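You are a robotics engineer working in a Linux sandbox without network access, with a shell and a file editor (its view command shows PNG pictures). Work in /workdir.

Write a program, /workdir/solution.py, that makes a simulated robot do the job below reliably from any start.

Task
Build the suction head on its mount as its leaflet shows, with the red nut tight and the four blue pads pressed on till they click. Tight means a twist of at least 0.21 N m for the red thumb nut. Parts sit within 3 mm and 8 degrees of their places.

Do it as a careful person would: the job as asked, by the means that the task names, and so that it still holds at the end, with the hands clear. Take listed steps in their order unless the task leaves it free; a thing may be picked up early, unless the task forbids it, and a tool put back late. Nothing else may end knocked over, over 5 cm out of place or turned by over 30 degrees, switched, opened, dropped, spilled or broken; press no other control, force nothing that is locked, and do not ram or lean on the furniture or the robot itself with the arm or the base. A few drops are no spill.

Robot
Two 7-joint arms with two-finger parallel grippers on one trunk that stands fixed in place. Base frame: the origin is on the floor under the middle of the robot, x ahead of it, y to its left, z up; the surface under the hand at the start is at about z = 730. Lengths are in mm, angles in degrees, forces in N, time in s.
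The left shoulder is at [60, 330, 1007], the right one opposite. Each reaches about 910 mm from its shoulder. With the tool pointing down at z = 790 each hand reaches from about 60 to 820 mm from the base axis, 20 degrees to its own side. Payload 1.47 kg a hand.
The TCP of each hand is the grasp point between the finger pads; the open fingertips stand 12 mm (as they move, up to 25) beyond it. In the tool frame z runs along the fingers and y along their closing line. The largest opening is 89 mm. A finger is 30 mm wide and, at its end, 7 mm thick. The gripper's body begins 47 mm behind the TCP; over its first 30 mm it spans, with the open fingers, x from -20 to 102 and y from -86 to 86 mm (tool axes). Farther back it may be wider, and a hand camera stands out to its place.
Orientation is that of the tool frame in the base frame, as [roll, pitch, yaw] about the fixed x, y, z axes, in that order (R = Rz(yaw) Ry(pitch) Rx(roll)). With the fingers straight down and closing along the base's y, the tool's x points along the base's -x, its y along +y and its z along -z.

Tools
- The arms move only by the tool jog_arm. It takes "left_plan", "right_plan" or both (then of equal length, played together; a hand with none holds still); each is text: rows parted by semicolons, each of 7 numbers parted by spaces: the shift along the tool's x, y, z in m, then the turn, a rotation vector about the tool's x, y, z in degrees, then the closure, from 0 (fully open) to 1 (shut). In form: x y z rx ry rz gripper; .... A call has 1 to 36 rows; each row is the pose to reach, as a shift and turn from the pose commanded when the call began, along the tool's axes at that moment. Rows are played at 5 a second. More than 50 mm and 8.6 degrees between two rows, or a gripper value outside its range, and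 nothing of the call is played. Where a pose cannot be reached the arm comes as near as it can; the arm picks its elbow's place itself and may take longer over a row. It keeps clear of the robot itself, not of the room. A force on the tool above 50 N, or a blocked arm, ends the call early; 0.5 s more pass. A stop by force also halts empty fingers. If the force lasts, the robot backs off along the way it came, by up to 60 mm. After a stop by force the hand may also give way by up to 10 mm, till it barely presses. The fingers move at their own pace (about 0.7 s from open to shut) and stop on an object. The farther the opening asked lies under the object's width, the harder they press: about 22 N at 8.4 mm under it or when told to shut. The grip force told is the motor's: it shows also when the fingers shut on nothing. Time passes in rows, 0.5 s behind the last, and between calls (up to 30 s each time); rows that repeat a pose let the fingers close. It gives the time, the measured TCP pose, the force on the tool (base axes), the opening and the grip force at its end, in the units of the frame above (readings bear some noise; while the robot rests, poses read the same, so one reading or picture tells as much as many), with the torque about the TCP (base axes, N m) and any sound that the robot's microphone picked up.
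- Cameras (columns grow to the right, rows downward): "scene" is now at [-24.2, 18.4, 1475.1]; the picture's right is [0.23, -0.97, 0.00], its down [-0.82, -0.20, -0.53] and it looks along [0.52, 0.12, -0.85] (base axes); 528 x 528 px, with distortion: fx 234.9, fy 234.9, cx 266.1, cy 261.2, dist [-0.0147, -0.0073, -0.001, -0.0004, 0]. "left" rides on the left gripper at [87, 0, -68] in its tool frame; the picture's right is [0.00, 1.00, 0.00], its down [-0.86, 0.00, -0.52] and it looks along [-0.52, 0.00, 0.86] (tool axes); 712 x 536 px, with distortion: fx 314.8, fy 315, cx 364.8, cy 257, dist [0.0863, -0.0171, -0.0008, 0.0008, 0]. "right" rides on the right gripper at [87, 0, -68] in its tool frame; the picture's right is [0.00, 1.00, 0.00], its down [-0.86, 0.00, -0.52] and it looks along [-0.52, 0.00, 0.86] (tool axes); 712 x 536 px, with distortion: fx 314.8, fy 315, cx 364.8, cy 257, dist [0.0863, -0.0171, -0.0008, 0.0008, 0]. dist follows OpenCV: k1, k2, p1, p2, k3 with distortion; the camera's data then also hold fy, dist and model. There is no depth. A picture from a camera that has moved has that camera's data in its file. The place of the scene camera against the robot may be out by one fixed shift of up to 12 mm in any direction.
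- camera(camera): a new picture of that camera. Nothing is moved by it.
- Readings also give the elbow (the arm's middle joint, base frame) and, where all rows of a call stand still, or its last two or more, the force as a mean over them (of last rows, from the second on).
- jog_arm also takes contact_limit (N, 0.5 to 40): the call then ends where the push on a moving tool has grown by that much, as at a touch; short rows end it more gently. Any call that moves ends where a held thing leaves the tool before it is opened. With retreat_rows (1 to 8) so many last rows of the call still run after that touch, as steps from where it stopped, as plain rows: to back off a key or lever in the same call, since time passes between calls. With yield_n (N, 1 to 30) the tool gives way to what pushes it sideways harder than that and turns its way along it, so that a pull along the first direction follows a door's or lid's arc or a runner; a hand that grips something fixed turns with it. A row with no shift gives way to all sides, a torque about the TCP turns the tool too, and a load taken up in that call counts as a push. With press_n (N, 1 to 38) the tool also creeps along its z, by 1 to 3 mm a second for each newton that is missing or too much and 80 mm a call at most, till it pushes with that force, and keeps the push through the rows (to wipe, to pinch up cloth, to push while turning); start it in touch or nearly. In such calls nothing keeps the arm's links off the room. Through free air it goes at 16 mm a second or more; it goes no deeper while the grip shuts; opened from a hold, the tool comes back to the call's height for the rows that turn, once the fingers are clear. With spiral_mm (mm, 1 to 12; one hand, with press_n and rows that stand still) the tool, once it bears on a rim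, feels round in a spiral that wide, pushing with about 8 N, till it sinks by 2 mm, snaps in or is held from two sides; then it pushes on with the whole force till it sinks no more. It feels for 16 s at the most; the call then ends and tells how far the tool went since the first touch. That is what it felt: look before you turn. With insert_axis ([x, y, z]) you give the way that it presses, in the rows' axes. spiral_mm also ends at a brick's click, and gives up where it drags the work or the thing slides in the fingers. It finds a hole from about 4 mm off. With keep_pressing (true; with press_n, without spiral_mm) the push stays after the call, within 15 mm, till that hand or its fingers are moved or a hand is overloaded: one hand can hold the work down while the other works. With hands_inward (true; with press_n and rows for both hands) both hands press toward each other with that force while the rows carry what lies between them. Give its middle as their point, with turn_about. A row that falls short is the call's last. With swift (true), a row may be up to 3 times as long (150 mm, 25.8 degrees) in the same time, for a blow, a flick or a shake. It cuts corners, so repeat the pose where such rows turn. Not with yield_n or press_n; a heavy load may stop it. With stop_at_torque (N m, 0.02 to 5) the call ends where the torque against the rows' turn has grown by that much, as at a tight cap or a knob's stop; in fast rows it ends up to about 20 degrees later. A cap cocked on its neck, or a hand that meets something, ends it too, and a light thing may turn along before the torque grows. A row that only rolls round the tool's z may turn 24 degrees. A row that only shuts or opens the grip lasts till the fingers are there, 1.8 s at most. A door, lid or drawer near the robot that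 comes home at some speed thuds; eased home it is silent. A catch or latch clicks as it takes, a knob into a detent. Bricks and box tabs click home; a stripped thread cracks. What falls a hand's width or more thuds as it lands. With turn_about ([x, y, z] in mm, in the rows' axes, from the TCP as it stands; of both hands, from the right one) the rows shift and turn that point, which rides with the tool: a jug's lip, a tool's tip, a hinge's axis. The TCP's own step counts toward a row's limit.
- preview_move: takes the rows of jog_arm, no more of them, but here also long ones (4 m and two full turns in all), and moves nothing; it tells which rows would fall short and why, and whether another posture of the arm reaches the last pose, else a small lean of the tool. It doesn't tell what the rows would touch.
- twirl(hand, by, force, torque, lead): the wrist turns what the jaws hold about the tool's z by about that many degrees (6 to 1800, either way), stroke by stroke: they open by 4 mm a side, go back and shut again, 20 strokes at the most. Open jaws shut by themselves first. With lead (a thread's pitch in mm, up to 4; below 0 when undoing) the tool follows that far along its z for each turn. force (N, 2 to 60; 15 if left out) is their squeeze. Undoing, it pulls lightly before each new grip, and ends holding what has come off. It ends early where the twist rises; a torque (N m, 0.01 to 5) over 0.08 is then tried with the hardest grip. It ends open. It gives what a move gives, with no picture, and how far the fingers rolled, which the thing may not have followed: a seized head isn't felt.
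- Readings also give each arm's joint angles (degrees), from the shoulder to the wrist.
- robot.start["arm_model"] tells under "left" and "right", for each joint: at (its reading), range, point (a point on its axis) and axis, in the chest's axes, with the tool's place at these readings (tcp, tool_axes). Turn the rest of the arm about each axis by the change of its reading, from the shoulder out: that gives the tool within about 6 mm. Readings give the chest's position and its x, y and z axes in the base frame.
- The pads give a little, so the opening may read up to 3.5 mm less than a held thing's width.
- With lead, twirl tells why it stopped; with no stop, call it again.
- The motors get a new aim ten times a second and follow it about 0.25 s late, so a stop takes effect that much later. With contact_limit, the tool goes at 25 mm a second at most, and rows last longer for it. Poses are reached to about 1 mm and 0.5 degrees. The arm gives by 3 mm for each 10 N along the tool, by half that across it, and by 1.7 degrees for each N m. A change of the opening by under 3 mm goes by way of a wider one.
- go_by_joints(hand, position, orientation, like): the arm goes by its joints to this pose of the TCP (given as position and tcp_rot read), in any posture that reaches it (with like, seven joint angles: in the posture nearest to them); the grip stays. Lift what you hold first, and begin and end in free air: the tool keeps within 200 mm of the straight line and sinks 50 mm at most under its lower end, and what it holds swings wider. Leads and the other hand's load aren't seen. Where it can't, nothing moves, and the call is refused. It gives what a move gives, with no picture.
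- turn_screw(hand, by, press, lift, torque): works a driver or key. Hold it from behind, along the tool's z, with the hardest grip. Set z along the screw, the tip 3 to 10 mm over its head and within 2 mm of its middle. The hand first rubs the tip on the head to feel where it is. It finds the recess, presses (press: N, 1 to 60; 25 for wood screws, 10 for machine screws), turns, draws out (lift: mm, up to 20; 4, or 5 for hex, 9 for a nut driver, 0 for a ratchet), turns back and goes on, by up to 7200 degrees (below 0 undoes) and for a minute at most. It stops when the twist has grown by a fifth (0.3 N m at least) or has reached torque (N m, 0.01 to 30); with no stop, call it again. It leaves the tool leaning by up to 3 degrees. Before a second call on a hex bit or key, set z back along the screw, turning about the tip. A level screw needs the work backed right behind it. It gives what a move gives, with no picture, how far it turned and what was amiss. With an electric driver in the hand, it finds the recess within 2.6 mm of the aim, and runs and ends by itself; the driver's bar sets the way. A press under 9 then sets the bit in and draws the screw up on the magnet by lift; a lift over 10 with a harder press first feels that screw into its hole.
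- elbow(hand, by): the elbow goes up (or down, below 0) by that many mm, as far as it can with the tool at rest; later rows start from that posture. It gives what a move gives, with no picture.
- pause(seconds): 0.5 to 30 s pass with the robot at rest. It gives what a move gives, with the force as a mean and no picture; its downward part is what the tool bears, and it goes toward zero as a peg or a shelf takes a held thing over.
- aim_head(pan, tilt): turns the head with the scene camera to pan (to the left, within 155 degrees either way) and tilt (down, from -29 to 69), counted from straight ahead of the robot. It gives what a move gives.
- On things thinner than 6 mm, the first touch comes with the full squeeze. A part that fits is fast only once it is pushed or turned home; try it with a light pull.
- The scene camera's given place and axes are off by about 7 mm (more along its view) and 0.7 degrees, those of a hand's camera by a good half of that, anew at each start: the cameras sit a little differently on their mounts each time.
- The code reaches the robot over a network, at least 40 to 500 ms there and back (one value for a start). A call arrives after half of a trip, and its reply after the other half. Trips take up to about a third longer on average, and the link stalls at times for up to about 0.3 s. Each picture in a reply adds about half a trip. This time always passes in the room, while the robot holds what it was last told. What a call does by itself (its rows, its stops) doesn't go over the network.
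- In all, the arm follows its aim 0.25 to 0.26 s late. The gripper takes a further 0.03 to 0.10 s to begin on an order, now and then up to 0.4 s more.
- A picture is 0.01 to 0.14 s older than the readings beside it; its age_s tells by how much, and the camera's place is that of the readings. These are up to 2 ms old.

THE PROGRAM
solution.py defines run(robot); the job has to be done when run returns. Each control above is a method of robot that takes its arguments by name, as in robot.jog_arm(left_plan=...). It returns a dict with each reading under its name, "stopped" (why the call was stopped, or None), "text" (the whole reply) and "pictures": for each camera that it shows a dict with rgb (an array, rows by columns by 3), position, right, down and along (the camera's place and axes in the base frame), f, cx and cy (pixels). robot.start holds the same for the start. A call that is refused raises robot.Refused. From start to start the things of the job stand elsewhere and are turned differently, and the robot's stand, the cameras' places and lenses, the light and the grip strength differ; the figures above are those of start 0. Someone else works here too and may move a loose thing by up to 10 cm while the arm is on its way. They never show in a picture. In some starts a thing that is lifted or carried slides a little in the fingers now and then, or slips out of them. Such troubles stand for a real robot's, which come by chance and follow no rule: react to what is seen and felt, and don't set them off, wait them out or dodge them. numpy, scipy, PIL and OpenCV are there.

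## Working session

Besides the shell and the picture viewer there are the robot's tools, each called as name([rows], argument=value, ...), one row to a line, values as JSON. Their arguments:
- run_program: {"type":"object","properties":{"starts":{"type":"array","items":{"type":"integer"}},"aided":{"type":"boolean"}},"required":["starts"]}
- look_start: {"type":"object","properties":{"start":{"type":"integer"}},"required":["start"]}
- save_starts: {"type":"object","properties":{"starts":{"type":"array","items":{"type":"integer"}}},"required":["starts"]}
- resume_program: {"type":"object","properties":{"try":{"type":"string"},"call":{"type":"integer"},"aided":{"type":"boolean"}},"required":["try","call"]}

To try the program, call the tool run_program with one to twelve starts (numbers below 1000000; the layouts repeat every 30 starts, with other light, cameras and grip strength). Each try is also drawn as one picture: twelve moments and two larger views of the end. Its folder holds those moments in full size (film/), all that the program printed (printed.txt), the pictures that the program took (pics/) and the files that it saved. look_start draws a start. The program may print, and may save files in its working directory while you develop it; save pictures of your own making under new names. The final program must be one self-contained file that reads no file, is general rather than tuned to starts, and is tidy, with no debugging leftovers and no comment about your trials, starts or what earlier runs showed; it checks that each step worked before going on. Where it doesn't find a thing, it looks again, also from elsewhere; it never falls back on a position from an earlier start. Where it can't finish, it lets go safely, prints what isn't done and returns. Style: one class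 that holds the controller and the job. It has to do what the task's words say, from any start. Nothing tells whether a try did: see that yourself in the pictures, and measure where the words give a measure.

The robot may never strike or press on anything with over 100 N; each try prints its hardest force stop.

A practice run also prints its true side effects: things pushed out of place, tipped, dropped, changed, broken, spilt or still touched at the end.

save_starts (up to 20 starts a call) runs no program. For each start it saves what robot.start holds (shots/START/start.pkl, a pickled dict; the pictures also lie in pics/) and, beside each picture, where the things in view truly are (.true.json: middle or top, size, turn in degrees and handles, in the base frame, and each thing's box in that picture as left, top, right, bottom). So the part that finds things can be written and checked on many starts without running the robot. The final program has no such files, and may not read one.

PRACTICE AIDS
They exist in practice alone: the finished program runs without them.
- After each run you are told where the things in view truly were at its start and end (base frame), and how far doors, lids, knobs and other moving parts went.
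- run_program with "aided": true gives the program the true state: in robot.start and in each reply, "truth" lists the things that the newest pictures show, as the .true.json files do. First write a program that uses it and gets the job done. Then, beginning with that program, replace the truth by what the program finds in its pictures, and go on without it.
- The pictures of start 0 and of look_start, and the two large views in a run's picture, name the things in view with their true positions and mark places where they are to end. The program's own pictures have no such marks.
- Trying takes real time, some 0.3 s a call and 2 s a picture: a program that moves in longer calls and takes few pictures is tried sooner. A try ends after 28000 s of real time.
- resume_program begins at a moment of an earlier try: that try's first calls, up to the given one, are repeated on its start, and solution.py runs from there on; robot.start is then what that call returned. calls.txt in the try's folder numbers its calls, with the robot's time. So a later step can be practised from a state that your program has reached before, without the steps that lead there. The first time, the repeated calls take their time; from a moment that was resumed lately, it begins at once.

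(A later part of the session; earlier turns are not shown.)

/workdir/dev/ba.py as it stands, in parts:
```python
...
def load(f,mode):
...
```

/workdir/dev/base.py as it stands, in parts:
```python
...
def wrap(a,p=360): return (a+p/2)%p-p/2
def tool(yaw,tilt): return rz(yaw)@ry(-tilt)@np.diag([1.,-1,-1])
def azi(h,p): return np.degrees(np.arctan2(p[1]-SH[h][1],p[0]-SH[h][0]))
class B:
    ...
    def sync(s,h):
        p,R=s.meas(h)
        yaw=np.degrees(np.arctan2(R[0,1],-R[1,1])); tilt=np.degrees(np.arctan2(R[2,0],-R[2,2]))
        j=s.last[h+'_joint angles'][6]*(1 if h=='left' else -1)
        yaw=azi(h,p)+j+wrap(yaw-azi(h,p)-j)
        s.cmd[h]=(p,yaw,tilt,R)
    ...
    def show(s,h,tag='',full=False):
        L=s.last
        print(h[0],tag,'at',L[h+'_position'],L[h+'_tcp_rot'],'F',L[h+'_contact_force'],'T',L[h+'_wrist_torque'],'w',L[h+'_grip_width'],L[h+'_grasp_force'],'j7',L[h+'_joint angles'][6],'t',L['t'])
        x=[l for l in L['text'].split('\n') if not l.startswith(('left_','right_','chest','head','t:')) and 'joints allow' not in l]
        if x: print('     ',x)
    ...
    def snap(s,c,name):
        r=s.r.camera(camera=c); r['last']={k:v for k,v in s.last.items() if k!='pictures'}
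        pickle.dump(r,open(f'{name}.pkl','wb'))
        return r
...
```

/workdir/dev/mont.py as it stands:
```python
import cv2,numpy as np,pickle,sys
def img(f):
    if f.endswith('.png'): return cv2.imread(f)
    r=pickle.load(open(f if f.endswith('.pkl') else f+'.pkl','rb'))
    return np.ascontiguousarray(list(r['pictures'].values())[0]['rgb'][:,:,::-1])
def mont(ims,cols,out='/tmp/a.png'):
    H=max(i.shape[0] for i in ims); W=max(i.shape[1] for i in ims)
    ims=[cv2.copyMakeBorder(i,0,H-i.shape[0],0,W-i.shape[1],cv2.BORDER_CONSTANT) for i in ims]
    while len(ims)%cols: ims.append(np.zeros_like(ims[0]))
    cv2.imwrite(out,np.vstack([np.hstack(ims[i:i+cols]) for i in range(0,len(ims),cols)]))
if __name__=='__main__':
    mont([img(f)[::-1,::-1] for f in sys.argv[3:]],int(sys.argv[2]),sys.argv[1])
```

View /workdir/start0/pics/000_scene.png

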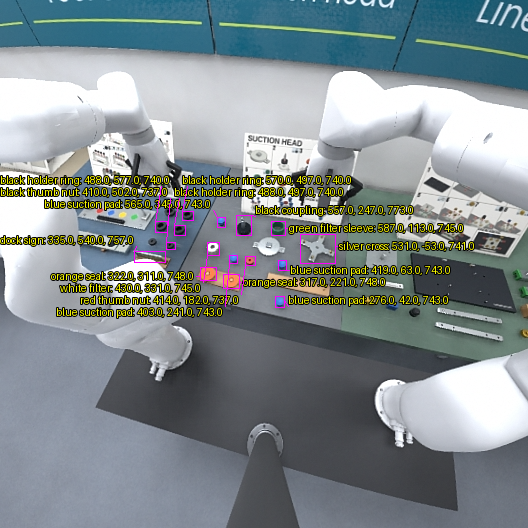

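```bash
cd /workdir; ls runs/012_start0 runs/012_start0/*/ | head -60; cat runs/012_start0/printed.txt | cut -c1-260 | head -80; cat runs/012_start0/calls.txt | tail -70 | cut -c1-160
```

```text
runs/012_start0:
calls.txt
cross.pkl
film
film.png
p0done.pkl
p0lift.pkl
p0on.pkl
p0over.pkl
pics
printed.txt
solution.py

runs/012_start0/film/:
00_353s.png
01_353s.png
02_388s.png
03_388s.png
04_409s.png
05_409s.png
06_432s.png
07_432s.png
08_461s.png
09_461s.png
10_483s.png
11_483s.png

runs/012_start0/pics/:
219_right.json
219_right.png
225_right.json
225_right.png
230_right.json
230_right.png
265_right.json
265_right.png
279_right.json
279_right.png
r twirl at [494.0, 127.7, 845.0] [180.0, 0.0, 11.5] F [0.0, -0.1, 0.3] T [-0.01, -0.04, 0.0] w 48.1 0.1 j7 38.6 t 407.9
      ['fingers rolled: 200.0', 'strokes: 3']
   truth nut [([495.0, 128.0, 821.0], -42.0, 0)] 
   truth cross [([495.0, 127.0, 813.0], 177.0, 0)] 
r at [419.3  63.1 764.6] at [419.2, 62.7, 764.3] [179.9, 0.1, 20.0] F [0.1, 0.1, -0.1] T [0.0, 0.02, -0.06] w 50.2 0.1 j7 33.4 t 414.5
r to [419.2  62.7 764.3] 20.0 0 at [419.2, 62.5, 764.4] [-179.6, 0.0, 20.0] F [-0.2, 0.3, 0.0] T [0.03, -0.01, -0.02] w 29.0 22.0 j7 32.9 t 415.9
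   truth suction pad [([420.0, 62.0, 744.0], -110.0, 2)] [ 0.6  0.9 20.4]
r to [419.3  63.1 900. ] 20.0 0 at [419.0, 62.0, 898.3] [-180.0, 0.1, 19.9] F [-0.1, 0.6, -0.5] T [0.01, -0.01, -0.01] w 29.0 21.6 j7 30.6 t 417.7
   truth suction pad [([419.0, 62.0, 877.0], -110.0, 2)] [ 0.   0.  21.3]
r at [495.5  72.7 862.6] at [495.2, 71.1, 861.8] [-180.0, 0.1, 90.1] F [0.6, 0.0, -0.4] T [0.0, 0.0, -0.04] w 28.5 21.7 j7 -39.7 t 423.4
   truth suction pad [([496.0, 72.0, 841.0], -43.0, 2)] [ 0.9  0.8 20.8]
(-2, 0) [-1.700e+00  4.000e-01  8.234e+02] [-0.4, 0.7, -0.3]
   truth suction pad [([494.0, 74.0, 837.0], -43.0, 2)] [ 0.8  0.2 21. ]
(-1, 0) [-6.000e-01  2.000e-01  8.234e+02] [-0.4, 0.3, 0.5]
   truth suction pad [([495.0, 73.0, 837.0], -43.0, 2)] [ 0.   0.1 21. ]
(2, 0) [ 1.900e+00 -3.000e-01  8.234e+02] [0.0, 0.8, -0.1]
   truth suction pad [([498.0, 72.0, 837.0], -43.0, 2)] [-0.2  0.7 21. ]
(1, 0) [7.000e-01 3.000e-01 8.234e+02] [0.4, -1.3, 0.3]
   truth suction pad [([497.0, 73.0, 837.0], -43.0, 2)] [-0.1  0.8 21. ]
(0, -2) [ 3.000e-01 -2.400e+00  8.234e+02] [-0.3, 0.4, 0.6]
   truth suction pad [([496.0, 71.0, 837.0], -44.0, 2)] [ 0.6  0.2 21. ]
(0, -1) [-5.000e-01 -7.000e-01  8.236e+02] [-0.3, -0.2, 0.4]
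   truth suction pad [([496.0, 72.0, 837.0], -43.0, 2)] [-0.   1.  21.2]
(0, 2) [-1.000e-01  2.300e+00  8.235e+02] [-0.6, 0.4, -0.2]
   truth suction pad [([496.0, 75.0, 837.0], -43.0, 2)] [ 0.   0.7 21.1]
(0, 1) [4.000e-01 9.000e-01 8.234e+02] [0.6, 0.2, 0.5]
   truth suction pad [([496.0, 74.0, 837.0], -43.0, 2)] [ 0.4  0.2 21. ]
(0, 0) [ 6.000e-01 -2.000e-01  8.235e+02] [-0.4, 0.5, 0.6]
   truth suction pad [([496.0, 73.0, 837.0], -43.0, 2)] [ 0.4 -0.1 21.1]
r to [495.5  72.7 850.6] 90.0 0 at [495.7, 72.5, 857.9] [179.9, 0.3, 90.1] F [-0.1, -0.2, 1.3] T [0.0, 0.01, 0.01] w 28.5 21.9 j7 -39.3 t 451.2
      ["stopped in row 3 (right hand): the force on the tool changed by as much as was asked; the commanded pose now lies on the row's line, as far along as the tool got"]
r to [495.7  72.5 857.9] 90.0 0 at [495.7, 77.2, 851.0] [180.0, -0.4, 90.0] F [-0.4, -0.2, 0.4] T [0.0, 0.0, 0.02] w 28.3 22.0 j7 -39.1 t 461.2
      ['the right tool went since the first touch: [-0.4, 4.5, -6.8]', 'stopped in row 6 (right hand): it sank and bears again, or is held from two sides; the commanded pose is now the measured one']
   truth suction pad [([496.0, 73.0, 832.0], -42.0, 21)] [-4.3  0.3 19. ]
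r to [495.7  77.2 851. ] 90.0 0 at [497.8, 76.9, 843.8] [179.7, 0.0, 89.9] F [-1.5, -1.6, 9.4] T [-0.07, 0.05, 0.0] w 28.3 22.2 j7 -38.6 t 462.8
   truth suction pad [([498.0, 71.0, 827.0], -41.0, 30)] [-5.9  0.1 16.8]
r to [497.8  76.9 843.8] 90.0 0 at [499.4, 76.4, 838.6] [179.8, -0.3, 90.0] F [-2.1, -5.2, 17.7] T [-0.03, 0.15, 0.07] w 28.3 22.0 j7 -38.9 t 464.4
   truth suction pad [([499.0, 68.0, 824.0], -38.0, 40)] [-8.5 -0.5 14.6]
r to [499.4  76.4 838.6] 90.0 0 at [499.6, 77.5, 838.3] [-179.9, -0.4, 90.4] F [-6.5, -7.2, 26.8] T [-0.05, 0.43, 0.3] w 28.3 22.3 j7 -39.5 t 466.0
   truth suction pad [([499.0, 69.0, 824.0], -37.0, 41)] [-8.6 -0.6 14.2]
dict_keys(['stopped', 'text', 't', 'left_position', 'left_tcp_rot', 'left_contact_force', 'left_mean force', 'left_wrist_torque', 'left_grip_width', 'left_grasp_force', 'left_joint angles', 'left_elbow', 'right_position', 'right_tcp_rot', 'right_contact_force'
r to [499.6  77.5 846.8] 90.0 0 at [498.5, 77.6, 838.4] [-179.7, 0.2, 90.2] F [-2.1, -1.7, 15.7] T [0.04, 0.24, 0.14] w 28.3 22.2 j7 -39.0 t 467.3
r to [498.5  77.6 843.6] 90.0 0 at [497.3, 77.6, 838.4] [-179.9, 0.4, 89.9] F [-1.8, 0.1, 7.3] T [0.03, 0.14, 0.1] w 28.3 21.6 j7 -38.4 t 468.5
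r to [497.3  77.6 841.1] 90.0 0 at [496.8, 76.1, 838.2] [-179.8, -0.1, 89.7] F [-0.1, -0.5, 2.8] T [0.07, 0.08, 0.01] w 28.3 22.7 j7 -38.6 t 469.7
r to [496.8  76.1 839.5] 90.0 0 at [496.0, 75.6, 838.3] [179.7, 0.2, 89.7] F [-0.3, 0.2, 2.7] T [0.03, 0.07, 0.01] w 28.3 21.8 j7 -38.1 t 470.9
r to [496.   75.6 838.3] 90.0 0 at [496.1, 75.2, 836.9] [179.7, 0.2, 90.2] F [0.1, -0.2, -0.2] T [0.03, 0.01, 0.01] w 45.0 0.1 j7 -38.6 t 471.9
   truth suction pad [([489.0, 96.0, 833.0], 76.0, 144)] [23.3 -5.7 45.4]
r to [495.   72.6 878.3] 90.0 0 at [496.0, 72.4, 879.6] [-179.8, 0.0, 89.6] F [0.6, -0.1, 0.0] T [-0.02, 0.0, 0.02] w 0.0 18.2 j7 -39.5 t 473.9
r to [495.5  72.7 860. ] 90.0 0 at [495.6, 72.4, 869.5] [179.7, -0.1, 90.1] F [-1.1, -0.1, 0.2] T [0.02, -0.02, -0.01] w 0.0 17.5 j7 -39.6 t 475.7
      ["stopped in row 7 (right hand): the force on the tool changed by as much as was asked; the commanded pose now lies on the row's line, as far along as the tool got"]
r to [495.6  72.4 869.5] 90.0 0 at [499.2, 72.3, 867.7] [179.6, -0.4, 89.9] F [1.7, -1.9, 9.9] T [0.12, -0.02, -0.04] w 0.0 17.8 j7 -39.7 t 477.3
   truth suction pad [([490.0, 96.0, 833.0], 78.0, 143)] [23.4 -9.5 34.8]
r to [499.2  72.3 867.7] 90.0 0 at [503.3, 71.6, 865.2] [179.4, -0.4, 89.7] F [5.1, -5.7, 18.0] T [0.13, -0.06, -0.07] w 0.0 17.6 j7 -39.7 t 478.9
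   truth suction pad [([491.0, 96.0, 833.0], 75.0, 135)] [ 24.1 -12.8  32.2]
r to [503.3  71.6 865.2] 90.0 0 at [498.8, 67.8, 847.8] [-179.1, 1.1, 90.6] F [-9.1, -17.0, 28.7] T [-0.17, 0.3, 0.2] w 0.0 18.0 j7 -40.2 t 480.5
   truth suction pad [([485.0, 95.0, 830.0], -32.0, 67)] [ 27.7 -13.2  17.5]
r to [498.8  67.8 847.8] 90.0 0 at [499.2, 67.3, 847.6] [-179.9, -0.2, 89.9] F [-10.3, -21.4, 37.3] T [-0.22, 0.38, 0.22] w 0.0 17.6 j7 -39.8 t 482.1
   truth suction pad [([486.0, 95.0, 829.0], -30.0, 68)] [ 27.6 -13.2  18.7]
r to [495.5  72.7 920. ] 90.0 0 at [490.2, 77.4, 897.5] [-179.9, -0.1, 89.8] F [0.3, -0.6, 0.1] T [0.03, 0.05, 0.02] w 0.0 17.5 j7 -39.3 t 483.1
   truth suction pad [([405.0, 10.0, 745.0], -146.0, 47)] [-68.  -84.7 152.5]
   truth coupling [([495.0, 128.0, 785.0], -90.0, 0)] 
168 226.2 s jog_arm
169 226.3 s camera
170 228.6 s jog_arm
171 228.7 s camera
172 292.1 s twirl
173 292.1 s camera
174 353.5 s twirl
175 353.6 s camera
176 388.4 s twirl
177 407.9 s twirl
178 409.3 s jog_arm
179 409.4 s camera
180 411.4 s jog_arm
181 413.4 s jog_arm
182 414.5 s jog_arm
183 415.9 s jog_arm
184 417.7 s jog_arm
185 417.8 s camera
186 420.2 s jog_arm
187 421.4 s jog_arm
188 422.4 s jog_arm
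189 423.4 s jog_arm
190 423.4 s camera
191 424.3 s jog_arm
192 425.6 s jog_arm
193 426.6 s jog_arm
194 427.4 s jog_arm
195 428.8 s jog_arm
196 429.6 s jog_arm
197 430.4 s jog_arm
198 431.6 s jog_arm
199 432.4 s jog_arm
200 433.2 s jog_arm
201 434.6 s jog_arm
202 435.4 s jog_arm
203 436.2 s jog_arm
204 437.4 s jog_arm
205 438.2 s jog_arm
206 439.0 s jog_arm
207 440.3 s jog_arm
208 441.1 s jog_arm
209 441.9 s jog_arm
210 443.1 s jog_arm
211 443.9 s jog_arm
212 444.7 s jog_arm
213 446.1 s jog_arm
214 446.9 s jog_arm
215 447.7 s jog_arm
216 449.1 s jog_arm
217 450.0 s jog_arm
218 451.2 s jog_arm
219 461.2 s jog_arm
220 462.8 s jog_arm
221 464.4 s jog_arm
222 466.0 s jog_arm
223 466.1 s camera
224 467.3 s jog_arm
225 468.5 s jog_arm
226 469.7 s jog_arm
227 470.9 s jog_arm
228 471.9 s jog_arm
229 472.7 s jog_arm
230 473.9 s jog_arm
231 475.7 s jog_arm
232 477.3 s jog_arm
233 478.9 s jog_arm
234 480.5 s jog_arm
235 482.1 s jog_arm
236 483.1 s jog_arm
237 483.2 s camera
```

```bash
cd /workdir; python3 dev/mont.py /tmp/a.png 2 runs/012_start0/cross runs/012_start0/p0over runs/012_start0/p0lift runs/010_start0/p0on 2>&1; ls runs/010_start0 runs/011_start0; python3 - <<'E'
import json
print(json.dumps(json.load(open('/workdir/shots/0/pics/000_scene.true.json')))[:2500])
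E
```

```text
runs/010_start0:
calls.txt
film
film.png
n_done.pkl
p0above.pkl
p0done.pkl
p0lift.pkl
p0on.pkl
p0over.pkl
pics
printed.txt
solution.py

runs/011_start0:
calls.txt
film
film.png
p0done.pkl
p0lift.pkl
p0on.pkl
p0over.pkl
p1done.pkl
p1lift.pkl
p1on.pkl
p1over.pkl
pics
printed.txt
solution.py
{"time_s": 0.0, "things": [{"name": "black coupling", "centre": [557.0, 247.0, 773.0], "size": [56.0, 56.0, 86.0], "yaw": -83.0, "tilt": 0, "foot_top_z": [730.0, 816.0], "box": [236, 215, 251, 235]}, {"name": "orange seal", "centre": [322.0, 311.0, 748.0], "size": [54.0, 54.0, 5.0], "yaw": -94.0, "tilt": 0, "foot_top_z": [746.0, 751.0], "box": [200, 267, 216, 280]}, {"name": "orange seal", "centre": [317.0, 221.0, 748.0], "size": [54.0, 54.0, 5.0], "yaw": -94.0, "tilt": 0, "foot_top_z": [746.0, 751.0], "box": [223, 274, 239, 288]}, {"name": "white filter", "centre": [430.0, 331.0, 745.0], "size": [44.0, 44.0, 30.0], "yaw": 166.0, "tilt": 0, "foot_top_z": [730.0, 760.0], "box": [207, 242, 219, 255]}, {"name": "green filter sleeve", "centre": [587.0, 113.0, 745.0], "size": [54.0, 54.0, 30.0], "yaw": -97.0, "tilt": 0, "foot_top_z": [730.0, 760.0], "box": [271, 221, 285, 235]}, {"name": "silver cross", "centre": [531.0, -53.0, 741.0], "size": [134.0, 134.0, 22.0], "yaw": 167.0, "tilt": 0, "foot_top_z": [730.0, 752.0], "box": [300, 234, 335, 263]}, {"name": "red thumb nut", "centre": [414.0, 182.0, 737.0], "size": [32.0, 32.0, 15.0], "yaw": 38.0, "tilt": 0, "foot_top_z": [730.0, 745.0], "box": [245, 256, 255, 265]}, {"name": "blue suction pad", "centre": [565.0, 345.0, 743.0], "size": [30.0, 30.0, 27.0], "yaw": 147.0, "tilt": 0, "foot_top_z": [730.0, 757.0], "box": [217, 217, 225, 227]}, {"name": "blue suction pad", "centre": [419.0, 63.0, 743.0], "size": [30.0, 30.0, 27.0], "yaw":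 -109.0, "tilt": 0, "foot_top_z": [730.0, 757.0], "box": [278, 260, 286, 270]}, {"name": "blue suction pad", "centre": [403.0, 241.0, 743.0], "size": [30.0, 30.0, 27.0], "yaw": -126.0, "tilt": 0, "foot_top_z": [730.0, 757.0], "box": [229, 255, 237, 263]}, {"name": "blue suction pad", "centre": [276.0, 42.0, 743.0], "size": [30.0, 30.0, 27.0], "yaw": 165.0, "tilt": 0, "foot_top_z": [730.0, 757.0], "box": [275, 296, 284, 307]}, {"name": "black holder ring", "centre": [488.0, 497.0, 740.0], "size": [44.0, 44.0, 21.0], "yaw": 90.0, "tilt": 0, "foot_top_z": [730.0, 751.0], "box": [174, 225, 185, 235]}, {"name": "black thumb nut", "centre": [410.0, 502.0, 737.0], "size": [30.0, 30.0, 15.0], "yaw": 90.0, "tilt": 0, "foot_top_z": [730.0, 745.0], "box": [166, 242, 175, 249]}, {"name": "black holder ring", "centre": [570.0, 497.0, 740.0], "size": [44.0, 44.0, 21.0], "yaw": 90.0, "tilt": 0, "foot_top_z": [730.0, 751.0], "box": [182, 211, 193, 220]}, {"name": "black holder ring", "centre": [488.0
```

View /tmp/a.png

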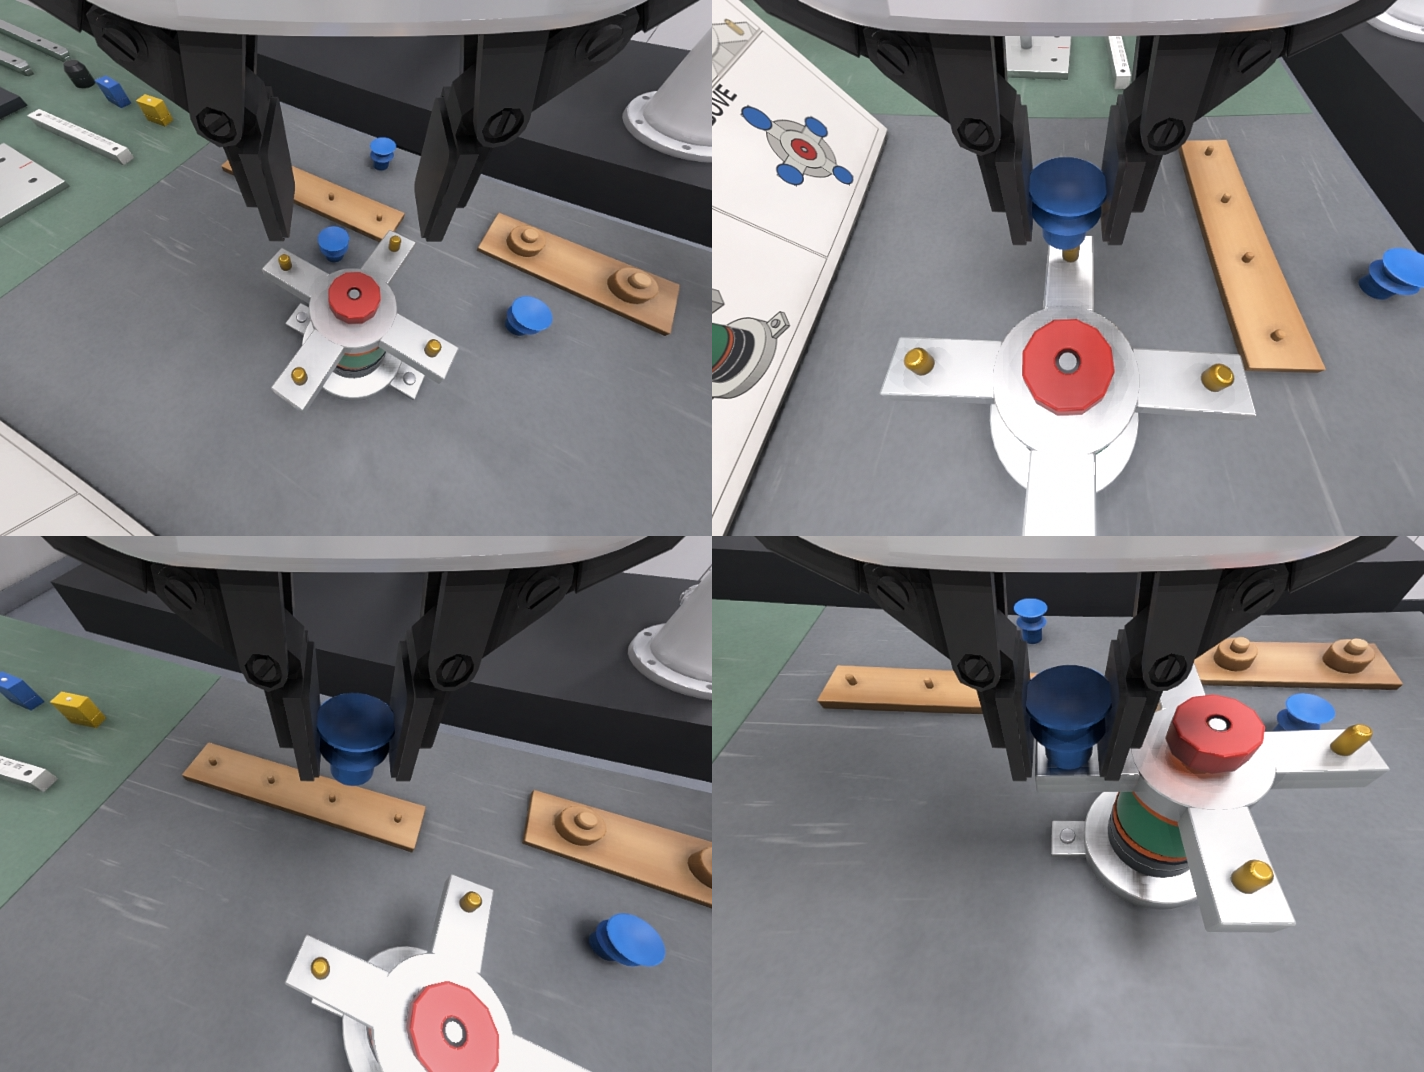

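```bash
cd /workdir; python3 - <<'E'
import pickle,json,numpy as np
for i in range(30):
    s=pickle.load(open(f'shots/{i}/start.pkl','rb'))
    T={}
    for c in ('scene','left','right'):
        for t in json.load(open(f'shots/{i}/pics/000_{c}.true.json'))['things']:
            T[(t['name'],tuple(t['centre']))]=t
    oth=[(t['name'][:9],t['yaw']) for t in T.values() if not any(k in t['name'] for k in ('coupling','seal','filter','cross','red thumb','suction'))]
    print(i,s['left_position'],s['right_position'],s['left_joint angles'][6],s['right_joint angles'][6],sorted(set(oth))[:4])
E
cat dev/base.py > solution.py; cat >> solution.py <<'E'
def run(robot):
    b=B(robot)
    def both(goals,step=45,turn=8):
        ways={}
        for h,(p,yaw,tilt) in goals.items():
            b.sync(h); p0,y0,t0,R0=b.cmd[h]; p=np.array(p,float); yaw=azi(h,p)+wrap(yaw-azi(h,p))
            ways[h]=(p0,y0,t0,R0,p,yaw,tilt)
        n=max(int(np.ceil(max(np.linalg.norm(w[4]-w[0])/step,np.hypot(w[5]-w[1],w[6]-w[2])/turn))) for w in ways.values())
        kw={}
        for h,(p0,y0,t0,R0,p,yaw,tilt) in ways.items():
            way=[(p0+(p-p0)*k,tool(y0+(yaw-y0)*k,t0+(tilt-t0)*k)) for k in list(np.arange(1,n+1)/n)+[1]*2]
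            rows=[list(R0.T@(q-p0)/1000)+list(np.degrees(Rot.from_matrix(R0.T@Q).as_rotvec()))+[0] for q,Q in way]
            kw[h+'_plan']='; '.join(' '.join(f'{v:.5f}' for v in r) for r in rows)
        b.last=robot.jog_arm(**kw)
        for h in goals: b.show(h)
    both({'left':([380,220,980],0,31),'right':([380,-220,980],0,31)})
    b.snap('left','l0'); b.snap('right','r0')
    both({'left':([560,180,980],0,31),'right':([560,-180,980],0,31)})
    b.snap('left','l1'); b.snap('right','r1')
E
```

```text
0 [466.3, 461.7, 994.0] [462.7, -18.5, 1031.6] 158.8 -141.1 [('black hol', 90.0), ('black thu', 90.0), ('dock sign', -90.0)]
1 [487.1, 300.3, 1014.8] [445.4, -126.0, 993.9] -157.8 -150.6 [('black hol', 90.0), ('black thu', 90.0), ('pad board', -90.0)]
2 [501.4, 399.1, 986.4] [462.8, -3.8, 1002.6] 168.4 -139.9 [('black hol', 90.0), ('black thu', 90.0)]
3 [501.5, 388.9, 1054.7] [462.6, -6.3, 1024.9] 154.5 -140.0 [('black hol', 90.0), ('black thu', 90.0), ('pad board', -90.0)]
4 [379.2, 348.3, 1075.1] [455.8, -80.4, 990.5] -142.4 -147.9 [('dock sign', -90.0), ('pad board', -90.0), ('white sca', -88.0), ('yellow li', -84.0)]
5 [438.1, 149.9, 1015.5] [433.4, -162.6, 1034.0] -152.1 -140.5 [('blue limi', -96.0), ('pad board', -90.0), ('white sca', -88.0), ('yellow li', -84.0)]
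6 [386.3, 255.0, 1077.8] [430.2, -170.4, 1018.6] -158.8 -139.9 [('dock sign', -90.0), ('pad board', -90.0), ('sign foot', -90.0), ('yellow li', -84.0)]
7 [471.3, 433.8, 1026.0] [461.8, -30.9, 999.4] 152.7 -142.5 [('black hol', 90.0), ('black thu', 90.0), ('pad board', -90.0)]
8 [441.4, 139.1, 1064.4] [472.3, -267.5, 1019.0] -149.6 -144.3 [('black hol', 90.0), ('pad board', -90.0), ('white sca', -88.0), ('yellow li', -84.0)]
9 [448.9, 286.1, 1070.4] [380.5, -92.7, 1065.1] -154.9 -141.4 [('black thu', 90.0), ('dock sign', -90.0), ('pad board', -88.0), ('sign foot', -90.0)]
10 [422.2, 189.9, 1067.8] [448.9, -113.1, 1049.4] -142.0 -150.3 [('black hol', 90.0), ('black thu', 90.0), ('dock sign', -90.0), ('pad board', -90.0)]
11 [405.6, 222.5, 1044.4] [446.5, -121.4, 982.5] -156.3 -150.9 [('black hol', 90.0), ('black thu', 90.0), ('pad board', -95.0), ('yellow li', -84.0)]
12 [419.5, 195.6, 1030.5] [491.4, -280.3, 982.0] -154.7 -155.6 [('pad board', -90.0), ('slide tab', -93.0), ('white sca', -88.0), ('yellow li', -84.0)]
13 [395.5, 240.3, 1053.4] [466.7, -149.8, 993.6] -157.5 -139.2 [('dock sign', -90.0), ('pad board', -90.0), ('white sca', -88.0), ('yellow li', -84.0)]
14 [414.7, 417.8, 1057.2] [461.2, -38.6, 995.4] 152.5 -143.2 [('black thu', 90.0), ('dock sign', -90.0), ('pad board', -90.0), ('yellow li', -84.0)]
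15 [448.1, 114.7, 986.5] [425.2, -183.0, 1020.1] -151.1 -139.2 [('black hol', 90.0), ('black thu', 90.0), ('dock sign', -90.0), ('pad board', -90.0)]
16 [488.3, 391.8, 1036.1] [454.9, -86.3, 1001.8] 154.6 -148.6 [('black hol', 90.0), ('black thu', 90.0), ('dock sign', -90.0), ('pad board', -90.0)]
17 [438.0, 149.4, 1005.4] [476.8, -248.2, 985.7] -152.1 -153.6 [('pad board', -90.0), ('slide tab', -93.0), ('white sca', -88.0), ('yellow li', -84.0)]
18 [446.1, 123.2, 1050.4] [423.3, -247.9, 1069.1] -150.3 -134.6 [('black hol', 90.0), ('black thu', 90.0), ('pad board', -90.0)]
19 [432.0, 165.8, 1063.0] [430.6, -169.6, 1025.7] -146.2 -142.0 [('black hol', 90.0), ('black thu', 90.0), ('dock sign', -90.0), ('pad board', -90.0)]
20 [398.2, 354.5, 1057.3] [462.6, -14.5, 981.7] 156.0 -140.4 [('black hol', 90.0), ('black thu', 90.0), ('dock sign', -90.0), ('pad board', -90.0)]
21 [427.1, 178.3, 1006.7] [435.5, -156.8, 1002.6] -139.5 -141.7 [('black hol', 90.0), ('black thu', 90.0), ('dock sign', -90.0), ('pad board', -90.0)]
22 [422.4, 189.0, 1043.4] [441.4, -140.2, 995.0] -154.3 -146.5 [('black hol', 90.0), ('pad board', -90.0), ('white sca', -88.0), ('yellow li', -84.0)]
23 [448.7, 195.5, 984.8] [383.7, -78.8, 1069.1] -147.3 -141.8 [('black hol', 90.0), ('black thu', 90.0), ('dock sign', -90.0), ('sign foot', -90.0)]
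24 [381.3, 262.2, 1080.4] [390.2, -38.2, 1056.7] -147.9 -138.9 [('black hol', 90.0), ('black thu', 90.0), ('dock sign', -90.0), ('pad board', -90.0)]
25 [434.8, 158.5, 990.5] [560.2, -327.8, 981.2] -152.8 -151.0 [('dock sign', -90.0), ('pad board', -90.0), ('white sca', -88.0), ('yellow li', -84.0)]
26 [448.4, 199.4, 981.1] [416.2, -260.9, 1079.1] -158.9 -143.6 [('black hol', 90.0), ('black thu', 90.0), ('dock sign', -90.0), ('sign foot', -90.0)]
27 [424.1, 185.5, 1014.2] [450.0, -108.8, 1011.7] -154.2 -150.5 [('black thu', 90.0), ('dock sign', -90.0), ('pad board', -90.0), ('yellow li', -84.0)]
28 [456.9, 73.8, 993.9] [409.0, -216.6, 1032.3] -147.1 -137.9 [('black hol', 90.0), ('black thu', 90.0), ('pad board', -95.0)]
29 [459.4, 434.7, 985.1] [462.8, 12.0, 1051.2] 154.3 -138.3 [('black hol', 90.0), ('black thu', 90.0), ('dock sign', -90.0), ('sign foot', -90.0)]
```

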